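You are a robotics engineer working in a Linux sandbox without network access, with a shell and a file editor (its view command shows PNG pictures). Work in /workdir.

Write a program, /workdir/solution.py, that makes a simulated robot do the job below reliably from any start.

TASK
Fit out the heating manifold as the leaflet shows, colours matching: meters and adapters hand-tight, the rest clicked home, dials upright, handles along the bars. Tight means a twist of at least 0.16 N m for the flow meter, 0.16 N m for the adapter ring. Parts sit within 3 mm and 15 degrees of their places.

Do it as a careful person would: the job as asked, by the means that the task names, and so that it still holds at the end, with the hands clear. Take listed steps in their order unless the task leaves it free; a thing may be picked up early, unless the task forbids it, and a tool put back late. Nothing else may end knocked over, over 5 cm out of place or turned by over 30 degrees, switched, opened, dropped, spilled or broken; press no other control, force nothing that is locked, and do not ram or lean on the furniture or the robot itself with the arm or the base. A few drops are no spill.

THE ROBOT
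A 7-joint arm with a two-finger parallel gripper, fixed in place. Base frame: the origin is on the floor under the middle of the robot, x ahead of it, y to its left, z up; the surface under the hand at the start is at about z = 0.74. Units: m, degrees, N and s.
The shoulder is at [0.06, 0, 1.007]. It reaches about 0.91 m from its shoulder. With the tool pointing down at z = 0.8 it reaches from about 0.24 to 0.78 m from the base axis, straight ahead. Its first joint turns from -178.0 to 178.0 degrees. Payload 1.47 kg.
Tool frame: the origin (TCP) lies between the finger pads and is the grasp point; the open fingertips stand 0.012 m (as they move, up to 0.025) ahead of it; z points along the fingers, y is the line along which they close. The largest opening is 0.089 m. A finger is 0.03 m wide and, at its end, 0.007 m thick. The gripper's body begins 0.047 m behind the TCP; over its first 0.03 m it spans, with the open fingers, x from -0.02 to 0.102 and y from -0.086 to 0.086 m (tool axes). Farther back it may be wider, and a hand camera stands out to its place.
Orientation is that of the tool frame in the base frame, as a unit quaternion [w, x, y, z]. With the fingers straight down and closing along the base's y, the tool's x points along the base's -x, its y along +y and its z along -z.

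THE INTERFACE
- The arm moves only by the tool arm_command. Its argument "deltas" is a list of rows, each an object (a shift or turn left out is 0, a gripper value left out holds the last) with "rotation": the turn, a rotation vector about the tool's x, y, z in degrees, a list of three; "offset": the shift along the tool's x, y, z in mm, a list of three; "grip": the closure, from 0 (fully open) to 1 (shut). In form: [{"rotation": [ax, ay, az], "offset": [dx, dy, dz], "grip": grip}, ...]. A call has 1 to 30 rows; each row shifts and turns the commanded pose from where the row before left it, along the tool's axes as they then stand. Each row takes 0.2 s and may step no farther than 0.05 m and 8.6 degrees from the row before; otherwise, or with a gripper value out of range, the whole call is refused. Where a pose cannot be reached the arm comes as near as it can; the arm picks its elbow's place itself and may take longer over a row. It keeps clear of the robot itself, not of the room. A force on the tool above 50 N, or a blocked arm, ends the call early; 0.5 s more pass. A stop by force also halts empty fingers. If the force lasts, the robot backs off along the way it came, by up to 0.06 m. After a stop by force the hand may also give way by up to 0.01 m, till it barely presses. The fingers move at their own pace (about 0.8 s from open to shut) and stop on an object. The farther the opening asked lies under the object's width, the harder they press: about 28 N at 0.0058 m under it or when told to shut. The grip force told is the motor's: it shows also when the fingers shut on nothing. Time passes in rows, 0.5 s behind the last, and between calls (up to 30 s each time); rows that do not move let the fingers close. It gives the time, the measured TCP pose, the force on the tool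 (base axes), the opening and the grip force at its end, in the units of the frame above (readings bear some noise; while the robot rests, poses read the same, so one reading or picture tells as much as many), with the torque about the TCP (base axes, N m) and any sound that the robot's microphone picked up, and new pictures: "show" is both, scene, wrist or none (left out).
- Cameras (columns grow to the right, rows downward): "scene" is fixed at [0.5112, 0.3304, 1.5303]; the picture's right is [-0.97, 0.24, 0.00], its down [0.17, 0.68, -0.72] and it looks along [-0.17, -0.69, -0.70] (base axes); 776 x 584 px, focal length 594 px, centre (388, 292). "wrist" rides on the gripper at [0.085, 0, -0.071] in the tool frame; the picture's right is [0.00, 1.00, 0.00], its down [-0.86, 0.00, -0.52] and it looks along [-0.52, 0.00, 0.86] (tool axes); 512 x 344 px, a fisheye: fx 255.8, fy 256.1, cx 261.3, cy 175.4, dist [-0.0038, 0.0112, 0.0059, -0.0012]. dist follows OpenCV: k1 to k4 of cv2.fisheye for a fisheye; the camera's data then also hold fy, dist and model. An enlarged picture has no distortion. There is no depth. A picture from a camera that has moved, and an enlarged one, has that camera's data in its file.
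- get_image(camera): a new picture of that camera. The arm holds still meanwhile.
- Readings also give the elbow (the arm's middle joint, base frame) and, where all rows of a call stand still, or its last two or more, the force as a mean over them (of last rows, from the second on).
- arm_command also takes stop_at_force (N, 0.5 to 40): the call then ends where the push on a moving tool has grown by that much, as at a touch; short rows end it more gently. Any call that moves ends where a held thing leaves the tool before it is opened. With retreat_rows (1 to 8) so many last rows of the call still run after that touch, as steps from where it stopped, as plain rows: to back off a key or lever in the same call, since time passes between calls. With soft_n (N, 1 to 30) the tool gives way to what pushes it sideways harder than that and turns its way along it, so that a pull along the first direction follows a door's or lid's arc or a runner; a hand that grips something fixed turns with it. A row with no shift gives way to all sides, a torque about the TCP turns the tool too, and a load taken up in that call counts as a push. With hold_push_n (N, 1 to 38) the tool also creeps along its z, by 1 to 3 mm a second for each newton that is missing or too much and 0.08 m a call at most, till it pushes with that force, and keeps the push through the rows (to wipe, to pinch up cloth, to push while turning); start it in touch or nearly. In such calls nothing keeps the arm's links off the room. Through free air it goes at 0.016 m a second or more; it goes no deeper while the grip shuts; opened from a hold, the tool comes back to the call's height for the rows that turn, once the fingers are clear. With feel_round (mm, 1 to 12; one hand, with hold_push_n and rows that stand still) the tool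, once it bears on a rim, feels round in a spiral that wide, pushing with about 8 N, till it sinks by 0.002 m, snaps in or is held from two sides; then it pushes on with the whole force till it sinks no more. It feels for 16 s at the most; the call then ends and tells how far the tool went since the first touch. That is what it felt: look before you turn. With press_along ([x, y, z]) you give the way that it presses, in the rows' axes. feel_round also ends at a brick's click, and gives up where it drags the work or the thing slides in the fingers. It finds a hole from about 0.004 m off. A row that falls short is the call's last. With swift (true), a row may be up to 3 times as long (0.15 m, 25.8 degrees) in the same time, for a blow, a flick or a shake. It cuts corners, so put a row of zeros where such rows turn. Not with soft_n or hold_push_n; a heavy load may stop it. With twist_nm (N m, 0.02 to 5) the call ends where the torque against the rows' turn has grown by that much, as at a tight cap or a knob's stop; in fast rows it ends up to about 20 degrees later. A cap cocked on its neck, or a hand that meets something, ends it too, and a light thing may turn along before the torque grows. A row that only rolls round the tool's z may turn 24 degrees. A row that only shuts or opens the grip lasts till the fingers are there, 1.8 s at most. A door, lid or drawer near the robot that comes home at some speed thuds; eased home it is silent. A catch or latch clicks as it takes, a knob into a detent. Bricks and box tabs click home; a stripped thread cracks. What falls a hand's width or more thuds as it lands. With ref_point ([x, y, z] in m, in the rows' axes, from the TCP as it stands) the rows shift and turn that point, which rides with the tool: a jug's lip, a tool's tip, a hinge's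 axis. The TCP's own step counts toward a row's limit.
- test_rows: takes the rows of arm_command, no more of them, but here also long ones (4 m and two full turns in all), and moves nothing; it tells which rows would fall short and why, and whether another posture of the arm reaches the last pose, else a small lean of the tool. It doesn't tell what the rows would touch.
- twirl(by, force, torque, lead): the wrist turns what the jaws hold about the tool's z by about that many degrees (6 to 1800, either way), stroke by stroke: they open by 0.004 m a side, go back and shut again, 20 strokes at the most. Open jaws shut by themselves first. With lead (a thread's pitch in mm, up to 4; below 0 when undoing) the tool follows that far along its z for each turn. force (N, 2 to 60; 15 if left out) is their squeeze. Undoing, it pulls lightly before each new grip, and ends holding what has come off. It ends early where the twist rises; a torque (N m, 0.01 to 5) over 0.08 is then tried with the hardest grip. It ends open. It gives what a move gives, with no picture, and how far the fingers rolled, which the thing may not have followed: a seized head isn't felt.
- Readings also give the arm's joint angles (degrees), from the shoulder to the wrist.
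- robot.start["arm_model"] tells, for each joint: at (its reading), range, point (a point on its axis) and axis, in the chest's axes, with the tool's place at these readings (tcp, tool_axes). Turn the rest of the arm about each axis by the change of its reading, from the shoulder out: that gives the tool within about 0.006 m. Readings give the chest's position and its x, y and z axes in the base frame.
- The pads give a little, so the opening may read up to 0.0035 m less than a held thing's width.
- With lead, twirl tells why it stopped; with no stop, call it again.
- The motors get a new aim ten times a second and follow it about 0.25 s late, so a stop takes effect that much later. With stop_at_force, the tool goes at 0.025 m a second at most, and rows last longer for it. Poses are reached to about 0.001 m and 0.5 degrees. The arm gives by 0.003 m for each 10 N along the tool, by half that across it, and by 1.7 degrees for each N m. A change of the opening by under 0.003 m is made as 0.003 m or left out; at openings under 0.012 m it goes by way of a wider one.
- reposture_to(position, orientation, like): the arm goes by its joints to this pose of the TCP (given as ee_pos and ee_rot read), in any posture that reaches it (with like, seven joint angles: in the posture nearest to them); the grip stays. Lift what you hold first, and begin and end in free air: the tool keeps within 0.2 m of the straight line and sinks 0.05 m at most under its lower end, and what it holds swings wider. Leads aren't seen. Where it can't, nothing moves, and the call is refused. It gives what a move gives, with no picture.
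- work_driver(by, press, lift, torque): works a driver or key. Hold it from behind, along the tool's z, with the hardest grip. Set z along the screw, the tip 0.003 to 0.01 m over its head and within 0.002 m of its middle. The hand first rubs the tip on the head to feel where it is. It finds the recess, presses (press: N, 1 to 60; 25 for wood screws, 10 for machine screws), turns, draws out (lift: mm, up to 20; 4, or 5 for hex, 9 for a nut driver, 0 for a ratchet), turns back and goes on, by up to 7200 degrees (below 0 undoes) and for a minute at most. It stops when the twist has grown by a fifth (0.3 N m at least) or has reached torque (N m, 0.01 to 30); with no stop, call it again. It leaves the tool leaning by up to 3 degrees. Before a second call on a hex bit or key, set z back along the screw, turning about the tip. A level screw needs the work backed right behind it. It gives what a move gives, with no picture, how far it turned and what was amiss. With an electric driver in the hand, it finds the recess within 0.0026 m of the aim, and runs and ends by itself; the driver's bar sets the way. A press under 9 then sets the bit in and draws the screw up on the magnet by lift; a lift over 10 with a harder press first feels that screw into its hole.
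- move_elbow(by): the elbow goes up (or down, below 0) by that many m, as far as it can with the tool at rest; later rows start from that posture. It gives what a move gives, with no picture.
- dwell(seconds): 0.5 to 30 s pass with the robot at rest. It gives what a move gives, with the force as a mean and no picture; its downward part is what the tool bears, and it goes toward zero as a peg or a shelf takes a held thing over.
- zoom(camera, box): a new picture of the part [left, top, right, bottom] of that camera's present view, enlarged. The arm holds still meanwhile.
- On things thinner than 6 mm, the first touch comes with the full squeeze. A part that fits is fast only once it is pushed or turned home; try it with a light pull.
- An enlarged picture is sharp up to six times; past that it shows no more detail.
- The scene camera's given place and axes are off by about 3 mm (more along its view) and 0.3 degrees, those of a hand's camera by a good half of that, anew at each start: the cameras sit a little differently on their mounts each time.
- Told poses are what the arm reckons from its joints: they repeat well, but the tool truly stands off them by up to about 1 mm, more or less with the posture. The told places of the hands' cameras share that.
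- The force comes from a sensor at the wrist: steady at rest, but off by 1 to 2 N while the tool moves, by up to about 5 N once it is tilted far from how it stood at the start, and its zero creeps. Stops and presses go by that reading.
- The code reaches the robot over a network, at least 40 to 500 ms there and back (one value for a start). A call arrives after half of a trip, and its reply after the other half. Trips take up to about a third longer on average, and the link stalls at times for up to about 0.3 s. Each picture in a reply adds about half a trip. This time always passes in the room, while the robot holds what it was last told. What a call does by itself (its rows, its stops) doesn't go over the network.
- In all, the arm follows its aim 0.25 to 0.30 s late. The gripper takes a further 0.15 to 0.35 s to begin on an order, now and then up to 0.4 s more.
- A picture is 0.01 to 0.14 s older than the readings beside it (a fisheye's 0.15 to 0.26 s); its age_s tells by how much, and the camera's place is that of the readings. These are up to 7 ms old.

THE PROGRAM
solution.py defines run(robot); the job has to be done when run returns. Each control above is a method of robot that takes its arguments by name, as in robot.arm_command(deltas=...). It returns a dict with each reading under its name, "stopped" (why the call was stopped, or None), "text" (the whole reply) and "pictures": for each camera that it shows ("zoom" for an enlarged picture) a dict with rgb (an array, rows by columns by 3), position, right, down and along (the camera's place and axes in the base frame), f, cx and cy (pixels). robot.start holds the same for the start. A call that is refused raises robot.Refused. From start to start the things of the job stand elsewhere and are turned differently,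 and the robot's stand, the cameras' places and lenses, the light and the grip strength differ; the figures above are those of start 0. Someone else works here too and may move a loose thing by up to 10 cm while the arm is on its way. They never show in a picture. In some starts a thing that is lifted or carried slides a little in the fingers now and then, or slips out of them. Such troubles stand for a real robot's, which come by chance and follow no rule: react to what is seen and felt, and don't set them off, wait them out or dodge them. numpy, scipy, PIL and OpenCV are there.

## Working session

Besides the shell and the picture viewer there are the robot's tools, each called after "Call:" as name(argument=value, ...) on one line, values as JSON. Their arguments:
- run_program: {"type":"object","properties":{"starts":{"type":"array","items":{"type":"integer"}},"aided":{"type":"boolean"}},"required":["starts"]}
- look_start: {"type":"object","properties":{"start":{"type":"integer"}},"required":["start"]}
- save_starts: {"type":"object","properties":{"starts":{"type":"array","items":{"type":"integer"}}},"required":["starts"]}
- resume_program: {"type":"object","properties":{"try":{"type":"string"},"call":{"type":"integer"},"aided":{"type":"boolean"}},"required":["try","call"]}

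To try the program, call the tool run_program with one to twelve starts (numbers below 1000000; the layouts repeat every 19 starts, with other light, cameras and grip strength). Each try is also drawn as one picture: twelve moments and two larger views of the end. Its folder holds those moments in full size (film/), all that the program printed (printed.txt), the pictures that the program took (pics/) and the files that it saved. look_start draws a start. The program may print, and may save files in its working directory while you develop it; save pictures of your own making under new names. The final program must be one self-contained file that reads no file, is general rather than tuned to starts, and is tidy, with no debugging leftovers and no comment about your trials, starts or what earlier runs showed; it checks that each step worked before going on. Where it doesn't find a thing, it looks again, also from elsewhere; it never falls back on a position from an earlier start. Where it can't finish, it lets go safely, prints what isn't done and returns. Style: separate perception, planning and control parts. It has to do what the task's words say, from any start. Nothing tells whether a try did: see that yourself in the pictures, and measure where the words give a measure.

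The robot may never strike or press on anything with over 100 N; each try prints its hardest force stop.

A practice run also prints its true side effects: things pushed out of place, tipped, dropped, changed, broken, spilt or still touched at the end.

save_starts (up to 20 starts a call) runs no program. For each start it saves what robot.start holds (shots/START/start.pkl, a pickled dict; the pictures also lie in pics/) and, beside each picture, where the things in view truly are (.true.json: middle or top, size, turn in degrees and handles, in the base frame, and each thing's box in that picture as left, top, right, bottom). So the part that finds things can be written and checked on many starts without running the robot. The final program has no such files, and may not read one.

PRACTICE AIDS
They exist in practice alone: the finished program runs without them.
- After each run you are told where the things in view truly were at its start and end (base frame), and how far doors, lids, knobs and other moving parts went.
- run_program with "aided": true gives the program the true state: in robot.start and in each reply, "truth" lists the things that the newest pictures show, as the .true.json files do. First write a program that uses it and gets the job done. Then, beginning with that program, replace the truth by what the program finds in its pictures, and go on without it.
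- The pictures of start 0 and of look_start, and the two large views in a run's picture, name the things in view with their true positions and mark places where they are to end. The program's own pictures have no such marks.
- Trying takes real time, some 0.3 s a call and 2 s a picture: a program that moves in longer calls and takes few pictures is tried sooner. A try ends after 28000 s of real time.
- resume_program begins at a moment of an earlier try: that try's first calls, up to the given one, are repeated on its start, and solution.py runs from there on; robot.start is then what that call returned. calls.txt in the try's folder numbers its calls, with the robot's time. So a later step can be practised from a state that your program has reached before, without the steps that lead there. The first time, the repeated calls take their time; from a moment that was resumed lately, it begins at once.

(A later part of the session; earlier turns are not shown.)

```bash
cd /workdir; cat src/c_perception.py
```

```text
# =============================================================================
# Perception
# =============================================================================

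class View:
    """A picture, the camera that took it, and what is known to block its sight."""

    def __init__(self, picture, mount=np.eye(4), grey=None, screens=()):
        self.rgb = np.asarray(picture["rgb"], np.float32)
        self.told = np.eye(4)
        axes = np.array([picture["right"], picture["down"], picture["along"]], float).T
        self.told[:3, :3] = Rotation.from_matrix(axes).as_matrix()
        self.told[:3, 3] = 1000 * np.asarray(picture["position"])
        self.pose = self.told @ mount
        self.focal = np.array([picture["f"], picture.get("fy") or picture["f"]])
        self.centre = np.array([picture["cx"], picture["cy"]]) - 0.5
        self.fisheye = picture.get("dist")
        self.screens = list(screens)
        self.known_slopes = {}
        self.grey = np.median(self.rgb[::4, ::4].reshape(-1, 3), 0) if grey is None else grey

    @property
    def eye(self):
        return self.pose[:3, 3]

    def bent(self, angle):
        return angle * np.polyval([*self.fisheye[::-1], 1], angle ** 2)

    def pixels(self, local):
        """Where points given in the camera's frame show."""
        if self.fisheye is None:
            return self.centre + self.focal * local[..., :2] / np.maximum(local[..., 2:], 1e-3)
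        off = norm(local[..., :2], axis=-1, keepdims=True) + 1e-9
        return self.centre + self.focal * local[..., :2] / off * self.bent(np.arctan2(off, local[..., 2:]))

    def project(self, points):
        return self.pixels(mapped(inv(self.pose), points))

    def on_level(self, pixels, height):
        """The points at that height which the pixels look at."""
        flat = (pixels - self.centre) / self.focal
        ahead = np.ones_like(flat[..., :1])
        if self.fisheye is not None:
            angles = np.linspace(0, 1.5, 200)
            angle = np.interp(norm(flat, axis=-1, keepdims=True), self.bent(angles), angles)
            flat, ahead = unit(flat) * np.sin(angle), np.cos(angle)
        rays = np.concatenate([flat, ahead], -1) @ self.pose[:3, :3].T
        return self.eye + rays * (height - self.eye[2]) / np.minimum(rays[..., 2:], -0.02)

    def contains(self, pixels, margin=2):
        return ((pixels > margin) & (pixels < np.array(self.rgb.shape[1::-1]) - 1 - margin)).all(-1)

    @staticmethod
    def sample(image, pixels):
        """Interpolates an image at a two-dimensional array of pixels."""
        return cv2.remap(image, pixels.astype(np.float32), None, cv2.INTER_LINEAR, borderValue=0)

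    @cached_property
    def balanced(self):
        """The picture with the table's grey at 1."""
        return cv2.GaussianBlur((self.rgb + 2) / (self.grey + 2).astype(np.float32), (0, 0), 0.6)

    def shows(self, points):
        """Whether each point lies in the picture with nothing known in front of it."""
        shown = self.contains(self.project(points), 4)
        for screen in self.screens:
            shown &= ~screen.hides(points, self.eye)
        return shown

    def slopes(self, scale):
        """The products xx, xy and yy of the picture's slopes per mm, for things of `scale` pixels a mm."""
        scale = 1.25 ** np.round(np.log(scale) / np.log(1.25))
        if scale not in self.known_slopes:
            smooth = cv2.GaussianBlur(self.balanced, (0, 0), 0.25 * scale)
            y, x = (slope * scale / (smooth.mean(2, keepdims=True) + 0.4) for slope in np.gradient(smooth, axis=(0, 1)))
            products = np.stack([(x * x).sum(2), (x * y).sum(2), (y * y).sum(2)], -1).astype(np.float32)
            self.known_slopes[scale] = cv2.GaussianBlur(products, (0, 0), 0.4 * scale)
        return self.known_slopes[scale]

    @cached_property
    def hsv(self):
        return cv2.split(cv2.cvtColor(self.balanced, cv2.COLOR_RGB2HSV))

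    def tint(self, middle, width, least):
        """How well each pixel lies in a range of hues with at least that saturation, from 0 to 1."""
        hue, saturation, value = self.hsv
        return ramp(np.abs(wrap(hue - middle)), width + 5, width) * ramp(saturation, least - 0.1, least + 0.1) * ramp(value, 0.1, 0.2)

    @cached_property
    def colours(self):
        """For each of COLOURS, how much each pixel looks like it, from 0 to 1."""
        (_, saturation, value), tint = self.hsv, self.tint
        pixel = (self.eye[2] - TABLE) / self.focal[0]
        small = cv2.resize(np.clip(100 * value, 60, 135).astype(np.uint8), None, fx=pixel / 5, fy=pixel / 5, interpolation=cv2.INTER_AREA)
        ground = cv2.resize(cv2.medianBlur(small, 21), value.shape[::-1]).astype(np.float32) / 100
        plain = ramp(saturation, 0.35, 0.22)
        ridge = value / cv2.GaussianBlur(value, (0, 0), 2.5 / pixel)
        return np.stack([tint(0, 10, 0.42), tint(25, 7, 0.55), tint(45, 8, 0.48), tint(135, 28, 0.24),
                         tint(220, 15, 0.42), tint(270, 20, 0.28), plain * ramp(value / ground, 1.0, 1.2),
                         ramp(saturation, 0.5, 0.35) * ramp(value / ground, 0.85, 0.65), plain * ramp(ridge, 0.95, 1.15)]).astype(np.float32)


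def telling(colours, upward):
    """How much a surface's colour tells: white that faces sideways looks as grey as the table."""
    return np.where(colours == COLOURS.index("white"), ramp(upward, 0.05, 0.45), 1)


def colour_match(view, evidence, shape, poses, most=400):
    """For each pose, the seen area (mm2) of the shape that the evidence speaks for less that
    which it speaks against, and the whole area that faces the camera."""
    points, normals, areas, colours = (column[:most] for column in shape.skin)
    areas = areas * max(1, len(shape.skin[0]) / most)
    local = inv(view.pose) @ poses
    seen = mapped(local, points)
    facing = areas * np.maximum(0, -(normals @ local[:, :3, :3].swapaxes(1, 2) * unit(seen)).sum(-1))
    facing *= telling(colours, poses[:, 2, :3] @ normals.T)
    pixels = view.pixels(seen)
    votes = np.zeros(facing.shape)
    for colour in np.unique(colours):
        votes[:, colours == colour] = view.sample(evidence[colour], pixels[:, colours == colour])
    return (votes * facing).sum(1), facing.sum(1)


def climb(score, pose, pivot, strides, rounds=4):
    """Moves a pose uphill on `score` in ever smaller strides."""
    strides = np.array(strides, float)
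    moves = grid(*[(0, -1, 1) if stride else (0,) for stride in strides])
    place = np.zeros(6)
    for _ in range(rounds):
        for _ in range(8):
            best = np.argmax(score(nudged(pose, place + moves * strides, pivot)))
            place += moves[best] * strides
            if best == 0:
                break
        strides /= 2
    return nudged(pose, place, pivot)


def nearest_edges(view, pixels, normals, gate):
    """For each pixel, the way along its normal to a strong, near edge, and that edge's strength."""
    steps = np.arange(-2 * gate - 1.5, 2 * gate + 1.6, 0.5)
    profile = view.sample(view.balanced, pixels[:, None] + steps[:, None] * normals[:, None])
    level = (profile[:, 2:] + profile[:, :-2]).mean(-1) / 2 + 0.4
    slope = norm(profile[:, 2:] - profile[:, :-2], axis=-1) / level
    before, here, after = slope[:, :-2], slope[:, 1:-1], slope[:, 2:]
    places = steps[2:-2] + 0.25 * (before - after) / np.minimum(before - 2 * here + after, -1e-6)
    peaks = np.where((here >= before) & (here > after), here, 0)
    best = (np.sqrt(peaks) * np.exp(-0.5 * (steps[2:-2] / gate) ** 2)).argmax(1)[:, None]
    return np.take_along_axis(places, best, 1)[:, 0], np.take_along_axis(peaks, best, 1)[:, 0]


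def fit_edges(views, shape, relative, spread, gates=(1.2, 0.8, 0.6, 0.4, 0.4), start=None):
    """Finds the unknowns for which the shape's edges lie on those in the views.

    relative(unknowns, view) is the shape's pose in that camera's frame, and `spread` says how far
    from zero each unknown is expected. Returns them and the share of the edges that were found.
    """
    spread = np.maximum(np.asarray(spread, float), 1e-4)
    unknowns = np.zeros(len(spread)) if start is None else np.array(start, float)
    found = 0.0
    for gate in gates:
        rows, misses, weights = [], [], []
        for view in views:
            local = relative(unknowns, view)
            points, directions = shape.edges(inv(local)[:3, 3])
            shown = view.shows(mapped(view.pose @ local, points))
            points, directions = points[shown], directions[shown]
            if len(points) < 10:
                continue
            pixels = view.pixels(mapped(local, points))
            normals = unit(view.pixels(mapped(local, points + 0.05 * directions)) - pixels)[:, ::-1] * [1, -1]
            scale = view.focal[0] / np.median(norm(mapped(local, points), axis=1))
            miss, strength = nearest_edges(view, pixels, normals, max(1.0, gate * scale))
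            slopes = [((view.pixels(mapped(relative(unknowns + 0.01 * axis, view), points)) - pixels) * normals).sum(1) / 0.01
                      for axis in np.eye(len(spread))]
            noise = max(0.5, 0.15 * scale)
            rows.append(np.array(slopes).T / noise)
            misses.append(miss / noise)
            weights.append(ramp(strength, 0.02, 0.12))
        if not rows:
            break
        rows, misses, weights = np.concatenate(rows), np.concatenate(misses), np.concatenate(weights)
        step = np.zeros(len(spread))
        for _ in range(4):
            trust = 0.1 * weights / (1 + ((misses - rows @ step) * 0.4 / gate) ** 2)
            step = np.linalg.solve(rows.T * trust @ rows + np.diag(spread ** -2), rows.T * trust @ misses - unknowns / spread ** 2)
        unknowns += step
        found = np.mean((weights > 0.2) & (np.abs(misses - rows @ step) < 2))
    return unknowns, found


def spot_manifold(view):
    """The manifold's rough pose from any view of the bench, and how well it fits, up to about 1."""
    cell = 4.0
    xs, ys = np.arange(-300, 1100, cell), np.arange(-1000, 1000, cell)

    def plan_view(image, height):
        return view.sample(image, view.project(grid(xs, ys, [TABLE + height])).reshape(len(xs), len(ys), 2))

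    def stencil(inside, outside):
        return (inside / inside.sum() - outside / outside.sum()).astype(np.float32)

    hue, saturation, _ = view.hsv
    wood = plan_view((ramp(saturation, 0.1, 0.35) * (np.abs(hue - 38) < 18)).astype(np.float32), 12)
    brass = (ramp(saturation, 0.55, 0.68) * (np.abs(hue - 43) < 14)).astype(np.float32)
    bosses = [(plan_view(brass, BAR_TOP[FLOW] + 8), PORTS + (VENT_PORT,), FLOW),
              (plan_view(brass, BAR_TOP[RETURN] + 9), PORTS, RETURN)]
    span = np.arange(-64, 65) * cell
    best = (-1.0, None)
    for heading in range(0, 360, 3):
        x, y, _ = mapped(turn(z=-heading), grid(span, span, [0])).T.reshape(3, len(span), len(span))
        off = np.maximum(np.abs(x + 17) - 183, np.abs(y) - 83)
        score = cv2.filter2D(wood, -1, stencil(off < 0, (off > 5) & (off < 30)), borderType=cv2.BORDER_CONSTANT)
        for image, places, bar in bosses:
            off = np.min([np.hypot(x - place, y - bar) for place in places], 0)
            score += 0.4 * cv2.filter2D(image, -1, stencil(off < 12, (off > 18) & (off < 28)), borderType=cv2.BORDER_CONSTANT)
        i, j = np.unravel_index(score.argmax(), score.shape)
        if score[i, j] > best[0]:
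            best = (score[i, j], shift(xs[i], ys[j], TABLE) @ turn(z=heading))
    return best[1], best[0]


def calibrate(views, rough):
    """Fits the manifold's pose and the hand camera's true seat on its mount to close views.

    Returns both and the share of the manifold's edges that were found."""
    spread = np.array([20, 20, 0.6, 0, 0, 5, 4, 4, 5, 0.25, 0.25, 0.25]) + 1e-4

    def relative(unknowns, view):
        return inv(view.told @ motion(unknowns[6:])) @ rough @ motion(unknowns[:6])

    bosses = np.array([lathe.origin + lathe.corners[:, 1].max() * UP for lathe in MANIFOLD.lathes])
    sightings = []
    for view in views:
        hue, saturation, _ = view.hsv
        evidence = {COLOURS.index("brass"): 2 * (ramp(saturation, 0.4, 0.6) * ramp(np.abs(hue - 46), 12, 7)).astype(np.float32) - 1}

        def score(poses):
            return colour_match(view, evidence, MANIFOLD, poses, 900)[0]

        tries = rough @ motion(grid(np.arange(-18, 19, 3), np.arange(-18, 19, 3), [-5, 5], [0], [0], [-2, 0, 2]))
        seen = tries[score(tries).argmax()]
        seen = climb(score, seen, seen, [2, 2, 4, 0, 0, 1], 3)
        pixels = view.project(mapped(seen, bosses))
        sightings.append((view, pixels, view.contains(pixels)))

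    def misses(unknowns):
        return np.concatenate([(view.pixels(mapped(relative(unknowns, view), bosses)) - pixels)[shown].ravel()
                               for view, pixels, shown in sightings] + [unknowns / spread])

    start = least_squares(misses, np.zeros(12), x_scale=spread, loss="soft_l1").x
    unknowns, found = fit_edges(views, MANIFOLD, relative, spread, (1.0, 0.8, 0.6, 0.5, 0.4, 0.4), start)
    return rough @ motion(unknowns[:6]), motion(unknowns[6:]), found


def find_leaflet(view, manifold):
    """The leaflet's pose, found by the brown plan of the manifold on it, or None."""
    hue, saturation, _ = view.hsv
    brown = (ramp(saturation, 0.2, 0.4) * ramp(np.abs(hue - 37), 16, 10)).astype(np.float32)
    points = PLAN_PANEL.pose[:3, 3] + grid(np.arange(-94, 95, 6), np.arange(-42, 43, 4), [0])
    off = PLAN_PANEL.distance(points)
    weights = (off < 0.5) / (off < 0.5).sum() - (off > 0.5) / (off > 0.5).sum()
    lean = turn(x=LEAFLET_LEAN)

    def score(stands):
        return view.sample(brown, view.project(mapped(stands @ lean, points))) @ weights

    stands = manifold @ motion(grid(np.arange(-150, 151, 15), np.arange(150, 351, 10), [0], [0], [0], np.arange(-24, 25, 8)))
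    stand = stands[score(stands).argmax()]
    stand = climb(score, stand, stand @ shift(x=100), [6, 6, 0, 0, 0, 3])
    if score(stand[None])[0] < 0.3:
        return None
    steps, _ = fit_edges([view], Shape([], [SHEET, PLAN_PANEL]), lambda steps, view: inv(view.pose) @ stand @ motion(steps) @ lean,
                         [10, 10, 0, 0, 0, 3], (6, 4, 3, 2, 2))
    return stand @ motion(steps) @ lean


def read_actuator_order(view, leaflet):
    """The actuators' colours on the leaflet's plan, from the valve end on, or None."""
    ring = mapped(turn(z=np.arange(0, 360, 15)), [6.0, 0, 0])
    pixels = view.project(mapped(leaflet, np.array([ring + [x, y, 0] for x, y in PLAN_VALVES])))
    shares = {colour: view.sample(view.colours[COLOURS.index(colour)], pixels).mean(1) for colour in ACTUATORS}
    order = max(itertools.permutations(ACTUATORS), key=lambda order: sum(shares[c][i] for i, c in enumerate(order)))
    return order if sum(shares[colour][i] > 0.4 for i, colour in enumerate(order)) >= 2 else None


def edge_match(view, shape, poses):
    """For poses near the first, how well the shape's edges fall on edges of the same direction."""
< truncated lines 289-298 >
... (y * y - x * x) - 4 * xy * x * y, 0))
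    return (strength / (strength + 0.15)).mean(1)


def refined(view, part, pivot, spread, gates=(0.7, 0.5, 0.4, 0.4)):
    """The part moved, in the frame `pivot`, so that its edges fit the view."""
    back = inv(view.pose)
    steps, found = fit_edges([view], part.kind.shape, lambda steps, _: back @ nudged(part.pose, steps, pivot), spread, gates)
    return Part(part.kind, nudged(part.pose, steps, pivot), found)


def with_dial_read(view, part):
    """The part; a thermometer turned so that the coloured field of its dial lies toward its -y."""
    if part.kind not in THERMOMETERS.values():
        return part
    angles = np.arange(0, 360, 4)
    spokes = mapped(part.pose @ turn(z=angles), grid([0], -np.arange(6, 12.1, 1), [part.kind.height]))
    share = view.sample(view.colours[COLOURS.index(part.kind.colour)], view.project(spokes)).mean(1)
    pull = np.maximum(share - share.max() / 4, 0) @ np.exp(1j * np.radians(angles))
    return Part(part.kind, part.pose @ turn(z=np.angle(pull, deg=True)), part.match)


def agreement(view, kind, poses):
    """For poses near the first, how well a part's edges and colours agree with the view."""
    area, whole = colour_match(view, view.colours, kind.shape, poses)
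    return edge_match(view, kind.shape, poses) + 0.3 * area / whole


def as_pinched(view, part, pinch):
    """The part as the fingers have shut on it; `pinch` is the tool's frame at the line between the pads."""
    steps = grid(np.arange(-4, 4.1, 0.5), np.arange(-1, 1.1, 0.5), [0], [0], [0], [0])
    poses = nudged(part.pose, steps[np.argsort(norm(steps, axis=1))], pinch)
    return refined(view, Part(part.kind, poses[agreement(view, part.kind, poses).argmax()]), pinch, [1, 0.6, 0.2, 0.15, 0.2, 0.5])


def as_slid(view, part, pinch):
    """The held part if it has slid, or swung about the line between the pads, and else None."""
    def rating(guess):
        return agreement(view, part.kind, guess.pose[None])[0] + 0.5 * guess.match

    slides = grid(np.arange(-9, 9.1, 1.5), [0], np.arange(-9, 15.1, 1.5), [0], [0], [0])
    slides = slides[np.argsort(norm(slides, axis=1))]
    guesses = []
    for swing in np.arange(-48, 49, 4):
        poses = nudged(part.pose, slides + swing * np.eye(6)[4], pinch)
        scores = agreement(view, part.kind, poses) - 0.002 * norm(slides, axis=1) - 0.0005 * abs(swing)
        guesses.append((scores.max(), Part(part.kind, poses[scores.argmax()])))
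    guesses = [guess for _, guess in sorted(guesses, key=lambda guess: -guess[0])[:4]]
    slid = max((refined(view, guess, pinch, [1.5, 0.3, 1.5, 0.3, 3, 0.5]) for guess in guesses), key=rating)
    steady = refined(view, part, pinch, [0.2, 0.2, 0.2, 0.15, 0.2, 0.3])
    before, after = (view.project(mapped(guess.pose, part.kind.extremes)) for guess in (part, slid))
    way = norm(after - before, axis=1).max() * norm(part.middle - view.eye) / view.focal[0]
    return slid if way > 1.2 and rating(slid) > rating(steady) + 0.08 + 0.1 / way else None


def find_seated(view, part):
    """The part where it stands on its seat's axis, at or above the given pose."""
    poses = part.pose @ shift(z=np.arange(0, 16, 0.5))
    return refined(view, Part(part.kind, poses[edge_match(view, part.kind.shape, poses).argmax()]), part.pose, [0.3, 0.3, 2, 1.5, 1.5, 2])


def refit_manifold(view, manifold):
    """The manifold's pose as the arm reckons it in its present posture."""
    back = inv(view.pose)
    steps, found = fit_edges([view], MANIFOLD, lambda steps, _: back @ manifold @ motion(steps), [0.8, 0.8, 0.2, 0, 0, 0], (0.8, 0.6, 0.4, 0.4))
    return manifold @ motion(steps) if found > 0.5 else manifold


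class PartFinder:
    """Finds loose parts in one view by matching their models to its colours and edges."""
    CELL = 4.0

    def __init__(self, view, manifold):
        self.view = view
        self.woodwork = [block.at(manifold) for block in WOODWORK]
        height, width = view.rgb.shape[:2]
        coarse = grid(np.arange(1.5, height, 4), np.arange(1.5, width, 4))[:, ::-1]
        ground = view.on_level(coarse, TABLE + 8)

        def mask(covered):
            covered = cv2.dilate(covered.reshape(-1, (width + 2) // 4).astype(np.uint8), np.ones((2, 2), np.uint8))
            return 1 - cv2.resize(covered, (width, height), interpolation=cv2.INTER_NEAREST).astype(np.float32)

        hidden = (BENCH.at(manifold).distance(ground) > 0) | (view.rgb[1::4, 1::4].max(2).ravel()[:len(ground)] < 4)
        for screen in view.screens:
            hidden |= screen.grown(1.5).hides(ground, view.eye)
        floor = view.on_level(coarse, TABLE + 0.5)
        self.open = mask(hidden)
        bare = mask(np.any([block.hides(floor, view.eye) for block in self.woodwork], 0))
        self.evidence = (2 * view.colours - 1) * self.open
        pale_brass = (2 * view.tint(44, 9, 0.3) - 1) * self.open
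        self.evidence[COLOURS.index("brass")] += bare * (pale_brass - self.evidence[COLOURS.index("brass")])
        for colour in ("brass", "orange", "dark"):
            layer = self.evidence[COLOURS.index(colour)]
            layer *= np.where(layer > 0, 0.3 + 0.7 * bare, 1)

    def score(self, kind, poses, most=400):
        return colour_match(self.view, self.evidence, kind.shape, poses, most)[0]

    def judge(self, part):
        """The area (mm2) that speaks for the part, the area of it that shows, and that area's share of the whole."""
        points, normals, areas, colours = part.kind.shape.skin
        eye = mapped(inv(part.pose), self.view.eye)
        areas = areas * np.maximum(0, (normals * unit(eye - points)).sum(1)) * ~part.kind.shape.hides(points, eye)
        areas *= telling(colours, normals @ part.pose[2, :3])
        pixels = self.view.project(mapped(part.pose, points))[None]
        votes = np.choose(colours, [self.view.sample(layer, pixels)[0] for layer in self.evidence])
        shown = areas @ self.view.sample(self.open, pixels)[0]
        return areas @ votes, max(shown, 1), shown / areas.sum()

    def seeds(self, kind):
        """Places on the table round which the kind's colour shows."""
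        scale = self.view.focal[0] / (self.view.eye[2] - TABLE) / 4
        evidence = cv2.resize(np.maximum(self.evidence[COLOURS.index(kind.colour)], 0), None, fx=0.25, fy=0.25, interpolation=cv2.INTER_AREA)
        blur, least = (14, 0.01) if kind in THERMOMETERS.values() else (9, 0.08)
        marked = cv2.GaussianBlur(evidence, (0, 0), blur * scale) > least
        pixels = np.argwhere(marked.repeat(2, 0).repeat(2, 1))[:, ::-1] * 2.0
        places = self.view.on_level(pixels, TABLE + kind.anchor)[:, :2]
        return np.unique(np.round(places / self.CELL), axis=0) * self.CELL

    def ground(self, points, inset):
        """The height of the table, or of the woodwork less a border, under each point."""
        heights = np.full(points.shape[:-1], TABLE)
        for block in self.woodwork:
            heights[block.distance(points * [1, 1, 0] + block.pose[2, 3] * UP) < -inset] = block.top
        return heights

    def sunken(self, part, inset):
        points = mapped(part.pose, part.kind.outline)
        return (self.ground(points, inset) - points[:, 2]).max() > 1.5

    def settled(self, part):
        """The part as it comes to rest where it lies, wholly or partly, on the woodwork."""
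        leans = np.zeros(1) if abs(part.pose[2, 2]) > 0.97 else np.arange(-24, 25, 1.0)
        centre = moved_to(part.pivot(), mapped(part.pose, UP * part.kind.anchor))
        poses = nudged(part.pose, np.outer(leans, np.eye(6)[4]), centre)
        points = mapped(poses, part.kind.outline)
        rises = (self.ground(points, 1) - points[..., 2]).max(1)
        return Part(part.kind, shift(z=rises.min()) @ poses[rises.argmin()])

    def fitted(self, part):
        """The part slid and turned on the table to where it fits best."""
        turns = 8.0 if part.kind.shape.blocks or abs(part.pose[2, 2]) < 0.97 else 0.0
        pose = climb(lambda poses: self.score(part.kind, poses), part.pose, part.pivot(), [2, 2, 0, 0, 0, turns], 3)
        return Part(part.kind, pose)

    def sharpened(self, part):
        """The part slid and turned to where its edges fit as well."""
        def score(poses):
            area, whole = colour_match(self.view, self.evidence, part.kind.shape, poses)
            return edge_match(self.view, part.kind.shape, poses) + 0.5 * area / whole

        turns = np.arange(-12, 13, 3) if part.kind.shape.blocks or abs(part.pose[2, 2]) < 0.97 else [0]
        steps = np.concatenate([np.zeros((1, 6)), grid(np.arange(-3, 4), np.arange(-3, 4), [0], [0], [0], turns)])
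        poses = nudged(part.pose, steps, part.pivot())
        return refined(self.view, Part(part.kind, poses[score(poses).argmax()]), part.pivot(), [1, 1, 0, 0, 0, 3], (0.8, 0.6, 0.5))

    def guesses(self, kind):
        """Parts of this kind that might lie in the view, each with the odds of its way of resting."""
        places = self.seeds(kind)
        for lean in kind.rests if len(places) else ():
            headings = np.arange(0, 360, 18) if 0 < lean < 180 or kind.shape.blocks else np.zeros(1)
            poses = shift(places[:, 0], places[:, 1], TABLE)[:, None] @ turn(z=headings) @ kind.resting(lean)
            scores = np.concatenate([self.score(kind, some.reshape(-1, 4, 4), 2600 // (len(headings) + 2))
                                     for some in np.array_split(poses, len(poses) // 100 + 1)]).reshape(poses.shape[:2])
            for _ in range(12):
                place, heading = np.unravel_index(scores.argmax(), scores.shape)
                if scores[place, heading] < 30:
                    break
                scores[np.ix_(norm(places - places[place], axis=1) < 24, np.abs(wrap(headings - headings[heading])) < 100)] = 0
                yield self.fitted(Part(kind, poses[place, heading])), 1.0 if lean in kind.rests[:2 if kind.lies else 1] else 0.8

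    def parts(self, expected=()):
        """The parts that explain the most of the view without lying in each other, and the shares of them that show."""
        known = [(Part(part.kind, part.pose), 1.0) for part in expected if self.view.contains(self.view.project(part.middle))]
        guesses = []
        for part, odds in itertools.chain(known, *(self.guesses(kind) for kind in KINDS)):
            area, shown, share = self.judge(part)
            if share < 0.3 or area < 0.2 * shown:
                continue
            flat = self.sharpened(part)
            ways = [] if self.sunken(flat, 4) else [(flat, odds)]
            if self.sunken(flat, 1.5):
                ways.append((self.sharpened(self.settled(self.fitted(self.settled(part)))), 0.9 * odds))
            for part, odds in ways:
                area, shown, share = self.judge(part)
                part.match = odds * np.sqrt(max(area, 0) / shown * edge_match(self.view, part.kind.shape, part.pose[None])[0])
                guesses.append((area * part.match ** 2, part, share))
        found = []
        for _, part, share in sorted(guesses, key=lambda guess: -guess[0]):
            if part.match > 0.28 and not any(overlap(part, other) for other, _ in found):
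                found.append((with_dial_read(self.view, part), share))
        return found


def overlap(one, other):
    """Whether two parts would have to lie in each other."""
    if norm(one.middle - other.middle) > 70:
        return False
    points = mapped(one.pose, np.concatenate([block.grown(-3).surface(5) for block in one.kind.hull if block.half.min() > 4]))
    return min(block.distance(points).min() for block in other.obstacles()) < -2


class Bench:
    """All that is known of the workplace."""

    def __init__(self):
        self.manifold = self.measured = self.leaflet = None
        self.loose, self.seats = [], []

    def place_manifold(self, pose):
        self.manifold = self.measured = pose
        self.leaflet = pose @ shift(y=200) @ turn(x=LEAFLET_LEAN)

    @property
    def fitted(self):
        return [Part(seat.kind, seat.pose(self.manifold)) for seat in self.seats if seat.done]

    def seat_for(self, kind):
        """The next seat to be filled with such a part."""
        return min((seat for seat in self.seats if seat.kind is kind), key=lambda seat: seat.done)

    def pipework(self):
        return [block.at(self.manifold) for block in PIPEWORK]

    def screens(self):
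        """What hides things from a camera, loose parts aside."""
        fitted = [block.at(part.pose) for part in self.fitted for block in part.kind.hull]
        return self.pipework() + fitted + [SHEET.at(self.leaflet).grown(6)]

    def fixtures(self):
        """Blocks that hold all but the parts."""
        stand, rise, run = self.leaflet @ turn(x=-LEAFLET_LEAN), np.sin(np.radians(LEAFLET_LEAN)), np.cos(np.radians(LEAFLET_LEAN))
        leaflet = [Block.spanning((-215, 215), (up * run - 3, 200), (0, (up + 8) * rise + 2)).at(stand) for up in range(0, 303, 8)]
        return self.pipework() + [block.at(self.manifold) for block in WOODWORK + [BACK_OF_BENCH]] + leaflet

    def of_kind(self, kind):
        return [part for part in self.loose if part.kind is kind]

    def unfitted(self, kind):
        return kind.count - sum(seat.done for seat in self.seats if seat.kind is kind)

    def missing(self, kind):
        """How many such parts are neither fitted nor surely known on the bench."""
        return self.unfitted(kind) - sum(part.match > 0.36 for part in self.of_kind(kind))

    def forget(self, part):
        self.loose = [other for other in self.loose if other is not part]

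    def take_in(self, view):
        """Brings the list of loose parts up to date with a view, and returns those plainly seen in it."""
        finder = PartFinder(view, self.manifold)
        found = finder.parts(self.loose)
        plain = [part for part, share in found if share > 0.6]

        def gone(part):
            if any(overlap(part, new) and share > (0.6 if new.match > part.match or new.kind is part.kind else 0.9) for new, share in found):
                return True
            area, shown, share = finder.judge(part)
            hidden = any(block.hides(part.middle, view.eye) for other in plain for block in other.obstacles())
            return share > 0.6 and area < 0.1 * shown and not hidden

        kept = [part for part in self.loose if not gone(part)]
        plain = [part for part in plain if not any(overlap(part, other) for other in kept)]
        for part in kept:
            part.age += 1
        self.loose = []
        for kind in KINDS:
            count = self.unfitted(kind)
            rivals = sorted((part for part in plain + kept if part.kind is kind), key=lambda part: 0.04 * min(part.age, 2) - part.match)
            self.loose += rivals[:count] + [part for part in rivals[count:] if part.match > 0.4 and part.age < 8]
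        return [part for part in plain if part in self.loose]
```

```bash
cd /workdir; cat src/d_planning.py
```

```text
# =============================================================================
# Planning
# =============================================================================

def hand_pose(heading, tilt):
    """The tool pointing down with its x at that heading, its fingers then swung toward it."""
    return turn(z=heading) @ turn(x=180) @ turn(y=tilt)


def heading_of(tool):
    return bearing(tool[..., :3, 1]) + 90


def alike(pose, poses, within):
    """Which poses lie within that many millimetres and degrees of the one."""
    steps = steps_of(inv(pose) @ poses)
    return (norm(steps[..., :3], axis=-1) < within) & (norm(steps[..., 3:], axis=-1) < within)


@lru_cache(maxsize=None)
def hand_points(*openings):
    """Points on the hand, in the tool's frame, with the fingers at each of these openings."""
    fingers = [block.surface(4 if block.half[2] == 20 else 8) for opening in openings for block in finger_blocks(opening)]
    return np.concatenate(fingers + [block.grown(1).surface(12) for block in HAND_BODY] + [block.grown(4).surface(9) for block in HAND_CAMERA])


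@lru_cache(maxsize=None)
def hand_extremes(opening):
    return extremes(hand_points(opening))


class Kinematics:
    """The arm's joints, and the postures in which it is to work."""
    LOWEST = np.array([-170, -70, -45, 12, -115, -60, -166])
    HIGHEST = np.array([170, 110, 45, 148, 115, 140, 166])
    EASE = np.array([1, 1, 0.08, 1, 1, 1, 1])

    def __init__(self, start):
        model, chest = start["arm_model"], np.eye(4)
        chest[:3, :3] = np.transpose(start["chest axes"])
        chest[:3, 3] = 1000 * np.array(start["chest position"])
        self.rest = np.array(model["at"])
        self.points = mapped(chest, 1000 * np.array(model["point"]))
        self.axes = unit(np.array(model["axis"]) @ chest[:3, :3].T)
        self.tool = chest @ motion(np.append(1000 * np.array(model["tcp"]), Rotation.from_matrix(
            np.transpose(model["tool_axes"])).as_rotvec(degrees=True)))
        self.shoulder = self.points[0]

    def forward(self, joints):
        """For rows of joint angles: the tool's poses, and the joints' places and axes."""
        frame = np.tile(np.eye(4), (len(joints), 1, 1))
        points, axes = [], []
        for point, axis, angles in zip(self.points, self.axes, (joints - self.rest).T):
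            points.append(mapped(frame, point))
            axes.append(frame[:, :3, :3] @ axis)
            joint = motion(np.outer(angles, np.append(np.zeros(3), axis)))
            joint[:, :3, 3] = point - joint[:, :3, :3] @ point
            frame = frame @ joint
        return frame @ self.tool, np.stack(points, 1), np.stack(axes, 1)

    def solve(self, tools):
        """Joint angles for the tool's poses, and whether they reach them."""
        azimuth = bearing(tools[:, :3, 3] - self.shoulder)
        joints = np.tile([0.0, 15, 0, 75, 0, 60, 0], (len(tools), 1))
        joints[:, 0], joints[:, 6] = azimuth, wrap(azimuth - heading_of(tools))
        for _ in range(24):
            joints = np.clip(joints, self.LOWEST, self.HIGHEST)
            reached, points, axes = self.forward(joints)
            askew = np.degrees(np.cross(reached[:, :3, :3], tools[:, :3, :3], axis=1).sum(2) / 2)
            misses = np.concatenate([tools[:, :3, 3] - reached[:, :3, 3], 5 * askew], 1)
            if np.abs(misses).max() < 0.05:
                break
            effects = np.concatenate([np.radians(np.cross(axes, reached[:, None, :3, 3] - points)), 5 * axes], 2)
            eased = effects * self.EASE[:, None]
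            step = (eased @ np.linalg.solve(effects.swapaxes(1, 2) @ eased + 0.02 * np.eye(6), misses[..., None]))[..., 0]
            joints += step / np.maximum(1, np.abs(step).max(1, keepdims=True) / 20)
        return np.clip(joints, self.LOWEST, self.HIGHEST), norm(misses, axis=1) < 1

    def underside(self, joints):
        """Points under the wrist and the forearm."""
        _, points, axes = self.forward(joints)
        centres = points[:, 5, None] - axes[:, 4, None] * np.arange(0, 300, 50)[:, None]
        ball = 58 * unit(grid(np.linspace(-1, 1, 5), np.linspace(-1, 1, 5), [-0.5]))
        return (centres[:, :, None] + ball).reshape(len(joints), -1, 3)


class Relief:
    """A map, to the millimetre, of how high things stand on the table."""
    SIZE, CORNER = (1100, 1600), (800, 500)

    def __init__(self, manifold, blocks):
        self.to_map = shift(*self.CORNER) @ inv(manifold)
        self.heights = np.zeros(self.SIZE, np.uint16)
        self.widened = {}
        for block in sorted(blocks, key=lambda block: block.top):
            corners = mapped(turn(z=np.arange(0, 360, 15)), [1, 0, 0]) if block.round else grid([-1, 1], [-1, 1], [0])[[0, 1, 3, 2]]
            outline = mapped(self.to_map @ block.pose, corners * block.half)[:, :2]
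            cv2.fillConvexPoly(self.heights, np.round(16 * outline).astype(np.int32), int(np.ceil(block.top - TABLE)), shift=4)

    def read(self, image, points):
        cells = np.round(mapped(self.to_map, points.reshape(-1, 3))).astype(int)
        return image[np.clip(cells[:, 1], 0, self.SIZE[0] - 1), np.clip(cells[:, 0], 0, self.SIZE[1] - 1)].reshape(points.shape[:-1])

    def lift(self, points, margin):
        """How far each set of points would have to rise to keep that margin from all things."""
        if margin not in self.widened:
            wide = cv2.dilate(self.heights, cv2.getStructuringElement(cv2.MORPH_ELLIPSE, (2 * margin + 1,) * 2))
            self.widened[margin] = np.where(wide > 0, wide + margin, 0).astype(np.uint16)
        return (TABLE + self.read(self.widened[margin], points) - points[..., 2]).max(-1)

    def free_radius(self, points):
        return self.read(cv2.distanceTransform((self.heights == 0).astype(np.uint8), cv2.DIST_L2, 3), points)


@dataclass
class Grasp:
    """The tool's pose at a part, and how the part then lies between the fingers."""
    tool: np.ndarray
    carried: Part
    hold: Hold
    opening: float
    cost: float
    lean: float = None  # the lean at which the part is to be set down, unless it goes to its seat

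    @property
    def square(self):
        """Whether the part lies along the tool, and deep enough between the fingers to be fitted."""
        depth = finger_reach(self.hold.width) - mapped(self.carried.pose, self.hold.point)[2]
        return lean_of(self.carried.pose) > 176 and 1 < depth < self.hold.dip + 4


class Planner:
    """Chooses grasps, places on the table, viewpoints and routes."""
    HOVER = 80.0
    TILTS = np.arange(-44, 65, 4.0)
    CRAMP = {9: 0.0, 5: 0.7, 3: 2.0, 2: 4.5, 1: 8.0, 0: 16.0}  # what it costs to have only that margin
    EXTRA_MOVE = 4.0

    def __init__(self, kinematics, bench):
        self.kinematics, self.bench = kinematics, bench
        self.joints = np.zeros(7)
        self.shunned, self.favoured = [], None

    @contextlib.contextmanager
    def trying(self, pose):
        """Shuns a pose from now on if what is done with it fails."""
        try:
            yield
        except Setback:
            self.shunned.append(pose)
            raise

    def relief(self, without=(), more=()):
        """The heights of all things on the bench, without some loose parts or seats and with more seats filled."""
        seats = [seat for seat in self.bench.seats if seat.done or seat in more]
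        parts = [part for part in self.bench.loose if part not in without]
        parts += [Part(seat.kind, seat.pose(self.bench.manifold)) for seat in seats if seat not in without]
        return Relief(self.bench.manifold, self.bench.fixtures() + [block for part in parts for block in part.obstacles()])

    def cramp(self, relief, points):
        """The cost of how near each set of points comes to things."""
        costs = np.full(len(points), np.inf)
        left = np.flatnonzero(relief.lift(points, 0) <= 0)
        for margin, cost in self.CRAMP.items():
            clear = relief.lift(points[left], margin) <= 0
            costs[left[clear]] = cost
            left = left[~clear]
        return costs

    def strain(self, relief, tools, rises=(0, 55, 110)):
        """The cost of the arm's posture at each pose, which it must be able to rise from smoothly."""
        joints, reached = self.kinematics.solve(np.concatenate([shift(z=rise) @ tools for rise in rises]))
        joints = joints.reshape(len(rises), len(tools), -1)
        reached = reached.reshape(len(rises), -1).all(0) & (joints[..., 3].max(0) < Kinematics.HIGHEST[3] - 3)
        reached &= (np.abs(np.diff(joints, axis=0)) < 35).all((0, 2))
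        joints = joints[0]
        reached &= relief.lift(self.kinematics.underside(joints), 9) <= 0
        costs = (0.002 * np.abs(joints - self.joints).max(1) + ramp(joints[:, 3], 125, 146) + ramp(np.abs(joints[:, 6]), 135, 166)
                 + ramp(np.abs(joints[:, 4]), 50, 115) + 2 * ramp(joints[:, 5], 25, 0) * ramp(np.abs(joints[:, 4]), 10, 50))
        for shunned in self.shunned:
            costs += 3 * alike(shunned, tools, 25)
        return np.where(reached, costs, np.inf)

    def assess(self, relief, tools, openings, costs, part=None):
        """Adds the costs of the hand's room and of the arm's posture, as far as a pose may still be the best."""
        points = hand_points(*openings)
        fingers = hand_points(max(openings))
        fingers = fingers[fingers[:, 2] > -50][::2]
        order = np.argsort(costs)[:np.isfinite(costs).sum()]
        totals = np.full(len(tools), np.inf)
        for batch in np.array_split(order, len(order) // 150 + 1):
            if not len(batch) or costs[batch[0]] > totals.min():
                break
            sums = costs[batch] + self.cramp(relief, mapped(tools[batch], points))
            for block in part.kind.hull if part else ():
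                sums[block.at(part.pose).distance(mapped(tools[batch], fingers)).min(1) < 1.5] = np.inf
            fine = np.isfinite(sums)
            if fine.any():
                totals[batch[fine]] = sums[fine] + self.strain(relief, tools[batch[fine]])
        return totals

    @staticmethod
    def headings(part, hold):
        """The tool's headings at which the fingers close as the hold asks."""
        axis = part.pose[:3, {"x": 0, "y": 1}.get(hold.closing, 2)]
        if hold.closing == "across":
            return np.arange(0, 360, 10.0) if abs(axis[2]) > 0.97 else bearing(axis) + np.array([0, 180])
        return bearing(axis) + np.array([-90, 90]) if abs(axis[2]) < 0.35 else np.zeros(0)

    @staticmethod
    def stances(kind, carried, width, lean):
        """For parts held so: the tool's best tilt for setting them down at that lean, and its cost."""
        tilts = np.arange(-50, 65.0)
        ups = hand_pose(0, tilts)[:, 2, :3].T
        room = (hand_extremes(width) @ ups).min(0) - (mapped(carried, kind.extremes) @ ups).min(1)
        miss = np.abs(np.degrees(np.arccos(np.clip(carried[:, :3, 2] @ ups, -1, 1))) - lean) / (kind.wobble if lean == 0 else 12)
        if kind.shape.blocks:
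            miss += np.degrees(np.abs(carried[:, :3, 0] @ ups)) / 8
        costs = 2 * miss ** 2 + 30 * np.maximum(miss - 1, 0) + 3 * np.maximum(1.5 - room, 0) + (tilts / 50) ** 4
        return tilts[costs.argmin(1)], costs.min(1)

    def pinches(self, part, hold, tilts, lean=None):
        """The tool's poses for taking a part by that hold off a bare table, and their costs.

        With `lean`, it has to be possible to set the part down so."""
        headings = self.headings(part, hold)
        slides = [0] if len(tilts) == 1 else [-11, -6, 0, 6, 11] if len(headings) > 2 else [-11, -8, -4, 0, 4, 8, 11]
        if not len(headings):
            return np.zeros((0, 4, 4)), np.zeros(0)
        heading, tilt, slide, dip = grid(headings, tilts, slides, np.unique(np.minimum([3.5, 5.5, 7.5, 20], hold.dip))).T
        tools = moved_to(hand_pose(heading, tilt), mapped(part.pose, hold.point)) @ shift(x=slide, z=dip - finger_reach(hold.width))
        costs = hold.cost + 0.012 * slide ** 2 + 7 * (1 / dip - 1 / hold.dip) + (tilt / 50) ** 2
        fine = mapped(tools, hand_extremes(hold.width))[..., 2].min(-1) > TABLE + 1.5
        tools, costs = tools[fine], costs[fine]
        if lean is not None and abs(lean - lean_of(part.pose)) > 20:
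            costs += self.stances(part.kind, inv(tools) @ part.pose, hold.width, lean)[1]
        return tools[costs < 15], costs[costs < 15]

    def best_grasp(self, part, relief, hold, tools, costs):
        """The best of these pinches among the things round the part; its cost is infinite if none will do."""
        eyes = (shift(z=self.HOVER) @ tools @ LENS)[:, None, :3, 3]
        costs = costs + 3 * (relief.lift(part.middle + (eyes - part.middle) * np.linspace(0.1, 1, 40)[:, None], 3) > 0)
        if self.favoured is not None:
            costs -= 1.5 * alike(self.favoured, tools, 9)
        options = []
        for gap, cost in ((8, 0), (5, 0.8), (3, 2.5)):
            opening = min(hold.width + 2 * gap, WIDEST)
            totals = self.assess(relief, tools, (hold.width, opening), costs + cost, part)
            best = totals.argmin()
            options.append(Grasp(tools[best], Part(part.kind, inv(tools[best]) @ part.pose), hold, opening, totals[best]))
            if totals[best] < costs.min() + cost + 1.5:
                break
        return min(options, key=lambda grasp: grasp.cost)

    def seat_costs(self, seat):
        """For the tool's headings at a seat, in steps of 5 degrees on the manifold: the cost of working there."""
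        hold = seat.kind.holds[0]
        tools = seat.pose(self.bench.manifold, seat.home + hold.tcp_height) @ hand_pose(np.arange(0, 360, 5), 0)
        relief = self.relief([seat, seat.on])
        points = hand_points(hold.width, hold.width + 8)
        points = np.where(points[:, 2:] > 15, points - 4 * UP, points)[np.hypot(points[:, 0], points[:, 1]) > 16]
        return self.cramp(relief, mapped(tools, points)) + self.strain(relief, tools)

    def seat_heading(self, seat, costs, carried):
        """For parts held so: the tool's best heading on the manifold for fitting them, and its cost."""
        if not seat.kind.facings:
            return np.full(len(carried), 5.0 * costs.argmin()), np.full(len(carried), costs.min())
        headings = np.array(seat.kind.facings) - bearing((hand_pose(0, 0) @ carried)[:, :3, 0])[:, None]
        options = costs[np.round(headings / 5).astype(int) % 72]
        return headings[np.arange(len(carried)), options.argmin(1)], options.min(1)

    def sweep(self, seat):
        """The headings on the manifold between which the tool can turn a part on its seat, the greater first."""
        costs = self.seat_costs(seat)
        ahead = bearing(seat.pose(self.bench.manifold)[:3, 3] - self.kinematics.shoulder) - bearing(self.bench.manifold[:3, 0])
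        headings = 5 * np.round(ahead / 5) + np.arange(-150, 151, 5)
        runs = [list(run) for free, run in itertools.groupby(headings, lambda heading: costs[int(heading / 5) % 72] < 4) if free]
        if not runs:
            raise Setback("there is no room to turn it")
        run = max(runs, key=len)
        return run[-1], run[0]

    def fitting_heading(self, seat, carried):
        """The tool's heading on the manifold at which to bring a part held so onto its seat."""
        if seat.screwed:
            return self.sweep(seat)[0]
        (heading,), (cost,) = self.seat_heading(seat, self.seat_costs(seat), carried.pose[None])
        if not np.isfinite(cost):
            raise Setback("there is no room for the hand at the seat")
        return heading

    def move_for(self, part, seat, relief=None, forward_only=False):
        """The grasp that best brings the part nearer to being fitted, or None.

        It is taken to its seat, or set down more upright, or just shifted to an easier place."""
        kind, now = part.kind, lean_of(part.pose)
        relief = relief or self.relief([part])
        ways = []
        if now < 8:
            tools, costs = self.pinches(part, kind.holds[0], [0])
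            at_seat = self.seat_costs(seat)
            if len(tools):
                ways.append((kind.holds[0], None, tools, costs + self.seat_heading(seat, at_seat, inv(tools) @ part.pose)[1] - at_seat.min()))

        def add_ways(lean, further):
            for hold in kind.holds:
                tools, costs = self.pinches(part, hold, self.TILTS, lean)
                if len(tools):
                    ways.append((hold, lean, tools, costs + further + self.EXTRA_MOVE))

        def best_of(ways, best):
            for hold, lean, tools, costs in sorted(ways, key=lambda way: way[3].min()):
                if costs.min() + 0.5 < (best.cost if best else np.inf):
                    grasp = self.best_grasp(part, relief, hold, tools, costs)
                    if grasp.cost < (best.cost if best else np.inf):
                        best, grasp.lean = grasp, lean
            return best

        for lean in kind.rests:
            if lean < now - 30 or lean == 0 and now >= 8:
                add_ways(lean, 8 * (lean > 0))
        best = best_of(ways, None)
        ideal = min([costs.min() for *_, costs in ways] + [10])
        if not forward_only and (best is None or best.cost > ideal + self.EXTRA_MOVE):
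            ways = []
            add_ways(min(kind.rests, key=lambda lean: abs(lean - now)), ideal)
            best = best_of(ways, best)
        return best

    def effort(self, part, without=(), more=()):
        """The cost of a part's next move on the bench as `relief` changes it."""
        grasp = self.move_for(part, self.bench.seat_for(part.kind), self.relief([part, *without], more))
        return grasp.cost if grasp else 100.0

    def next_part(self, seat):
        """The loose part to be fetched for a seat."""
        def cost(part):
            failures = sum(norm(pose[:2, 3] - part.middle[:2]) < 40 for pose in self.shunned)
            way = norm(part.middle - seat.pose(self.bench.manifold)[:3, 3])
            return way / 300 + (not part.upright) + 2 * failures + 3 * ramp(part.match, 0.42, 0.3)

        return min(self.bench.of_kind(seat.kind), key=cost)

    def hindrance(self, part):
        """A loose part that is worth moving to get at this one, or None."""
        near = [other for other in self.bench.loose if other is not part and norm(other.middle - part.middle) < 170]
        effort = self.effort(part) if near else 0
        if effort < 14 or self.effort(part, near) > effort - 8:
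            return None
        costs = [self.effort(part, [other]) + self.effort(other) + norm(other.middle - part.middle) / 20 for other in near]
        return near[np.argmin(costs)]

    def to_be_shut_in(self, seat):
        """A loose part for this seat that will be much harder to grasp when the seats before it are filled, or None."""
        earlier = self.bench.seats[:self.bench.seats.index(seat)]
        for part in self.bench.of_kind(seat.kind):
            if min(norm((part.middle - other.pose(self.bench.manifold)[:3, 3])[:2]) for other in earlier or [seat]) < 190:
                others = [other for other in self.bench.loose if other is not part]
                later = self.effort(part, others, earlier)
                if later > 12 and later > self.effort(part, others) + 5:
                    return part
        return None

    def hover(self, tool, opening):
        """A pose over this one at which the fingers can stand that wide."""
        return shift(z=max(self.HOVER, self.relief().lift(mapped(tool, hand_points(opening)), 15))) @ tool

    def attainable(self, carried, width, lean):
        """That lean if a part held so can be set down at it, or else the one at which it best can."""
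        return min(carried.kind.rests, key=lambda rest: self.stances(carried.kind, carried.pose[None], width, rest)[1][0] + 15 * (rest != lean))

    def spots(self, relief, near):
        """Open places on the table well within reach, the best first, with their costs."""
        spots = mapped(self.bench.manifold, grid(np.arange(-520, 480, 15), np.arange(-255, 100, 15), [0]))
        reach, free = norm((spots - self.kinematics.shoulder)[:, :2], axis=1), relief.free_radius(spots)
        edge = BENCH.at(self.bench.manifold).distance(spots * [1, 1, 0] + UP * TABLE)
        costs = 4 * ramp(free, 95, 40) + norm((spots - near)[:, :2], axis=1) / 250 + ramp(np.abs(reach - 470), 60, 160) + ramp(edge, -100, -70)
        costs[(free < 42) | (reach < 330) | (reach > 640)] = np.inf
        chosen = []
        while len(chosen) < 12 and np.isfinite(costs.min()):
            chosen.append((spots[costs.argmin()], costs.min()))
            costs[norm(spots - chosen[-1][0], axis=1) < 55] = np.inf
        return chosen

    def lowered(self, carried, width, lean, heading, spot):
        """The tool's poses at which a held part touches the table over a spot at that lean."""
        tilt = self.stances(carried.kind, carried.pose[None], width, lean)[0][0]
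        tools = hand_pose(heading, tilt)
        points = np.concatenate([mapped(carried.pose, carried.kind.extremes), hand_extremes(width)])
        lowest = mapped(hand_pose(0, tilt), points)[:, 2].min()
        return moved_to(tools, (spot - mapped(tools, carried.middle)) * [1, 1, 0] + UP * (TABLE - lowest))

    def placing(self, carried, width, lean, seat, near):
        """The tool's pose for setting a held part down where it can best be taken further."""
        relief = self.relief()
        spots = self.spots(relief, near)
        if not spots:
            raise Setback("there is no room on the table")
        headings = np.arange(0, 360, 15.0)
        tools = np.concatenate([self.lowered(carried, width, lean, headings, spot) for spot, _ in spots])
        costs = self.assess(relief, shift(z=1) @ tools, (width, min(width + 16, WIDEST)), np.repeat([cost for _, cost in spots], len(headings)))
        best = (np.inf, None)
        for index in np.argsort(costs)[:min(30, np.isfinite(costs).sum())]:
            if costs[index] + (self.EXTRA_MOVE + 3.5) * (lean > 0) + 1.5 > best[0]:
                break
            placed = Part(carried.kind, tools[index] @ carried.pose)
            placed.pose = came_to_rest(placed, lean)
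            onward = self.move_for(placed, seat, relief, forward_only=True)
            best = min(best, (costs[index] + (onward.cost if onward else 50), tools[index]), key=lambda option: option[0])
        if best[1] is None:
            raise Setback("no place on the table can be reached")
        return best[1]

    def viewpoint(self, target, height, tilts=(21, 35, 50), offsets=(0, 70, 140, 220)):
        """A pose of the tool from which the hand camera looks down on a point."""
        inward = unit((self.kinematics.shoulder - target) * [1, 1, 0])
        rows = grid(bearing(-inward) + np.arange(-90, 91, 30), tilts, offsets)
        cameras = moved_to(hand_pose(rows[:, 0], rows[:, 1]) @ LENS, target + UP * height + rows[:, 2:] * inward)
        tools = cameras @ inv(LENS)
        seen = mapped(inv(cameras), target)
        relief = self.relief()
        costs = (rows[:, 2] / 60 + np.abs(rows[:, 0] - bearing(-inward)) / 90 + norm(unit(seen)[:, :2] - [0, -0.17], axis=1) * 4
                 + self.strain(relief, tools, [0]) + np.where(relief.lift(mapped(tools, hand_points(WIDEST)), 15) > 0, np.inf, 0))
        if not np.isfinite(costs.min()):
            raise Setback("the place cannot be looked at")
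        return tools[costs.argmin()]

    def route(self, start, goal, openings, carried=None):
        """Poses that lead from straight above the start to straight above the goal, clear of everything."""
        target, reached = self.kinematics.solve(goal[None])
        if not reached[0]:
            raise Setback("the place is out of reach")
        shares = np.linspace(0, 1, 121)[:, None]
        joints = self.joints + shares * (target - self.joints)
        poses = self.kinematics.forward(joints)[0]
        poses = poses @ motion((1 - shares) * steps_of(inv(poses[0]) @ start) + shares * steps_of(inv(poses[-1]) @ goal))
        points = hand_points(*openings)
        if carried:
            points = np.concatenate([points, mapped(carried.pose, carried.kind.outline)])
        points = np.concatenate([mapped(poses, points), self.kinematics.underside(joints)], 1)
        heights = poses[:, 2, 3] + np.maximum(self.relief().lift(points, 15), TABLE + 75 - points[..., 2].min(1))
        heights[[0, -1]] = np.maximum(heights[[0, -1]], poses[[0, -1], 2, 3])
        heights[0], heights[-1] = heights[:4].max(), heights[-4:].max()
        hull = ConvexHull(np.concatenate([np.stack([shares[:, 0], heights], 1), [[0, 0], [1, 0]]]))
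        knots = np.sort(hull.vertices[hull.vertices < len(shares)])
        poses[:, 2, 3] = np.interp(shares[:, 0], shares[knots, 0], heights[knots])
        return poses


def came_to_rest(part, lean):
    """The pose that a part takes on the table when it is let go near that lean."""
    pose = nudged(part.pose, [0, 0, 0, 0, lean - lean_of(part.pose), 0], part.pivot())
    return shift(z=TABLE - mapped(pose, part.kind.outline)[:, 2].min()) @ pose
```

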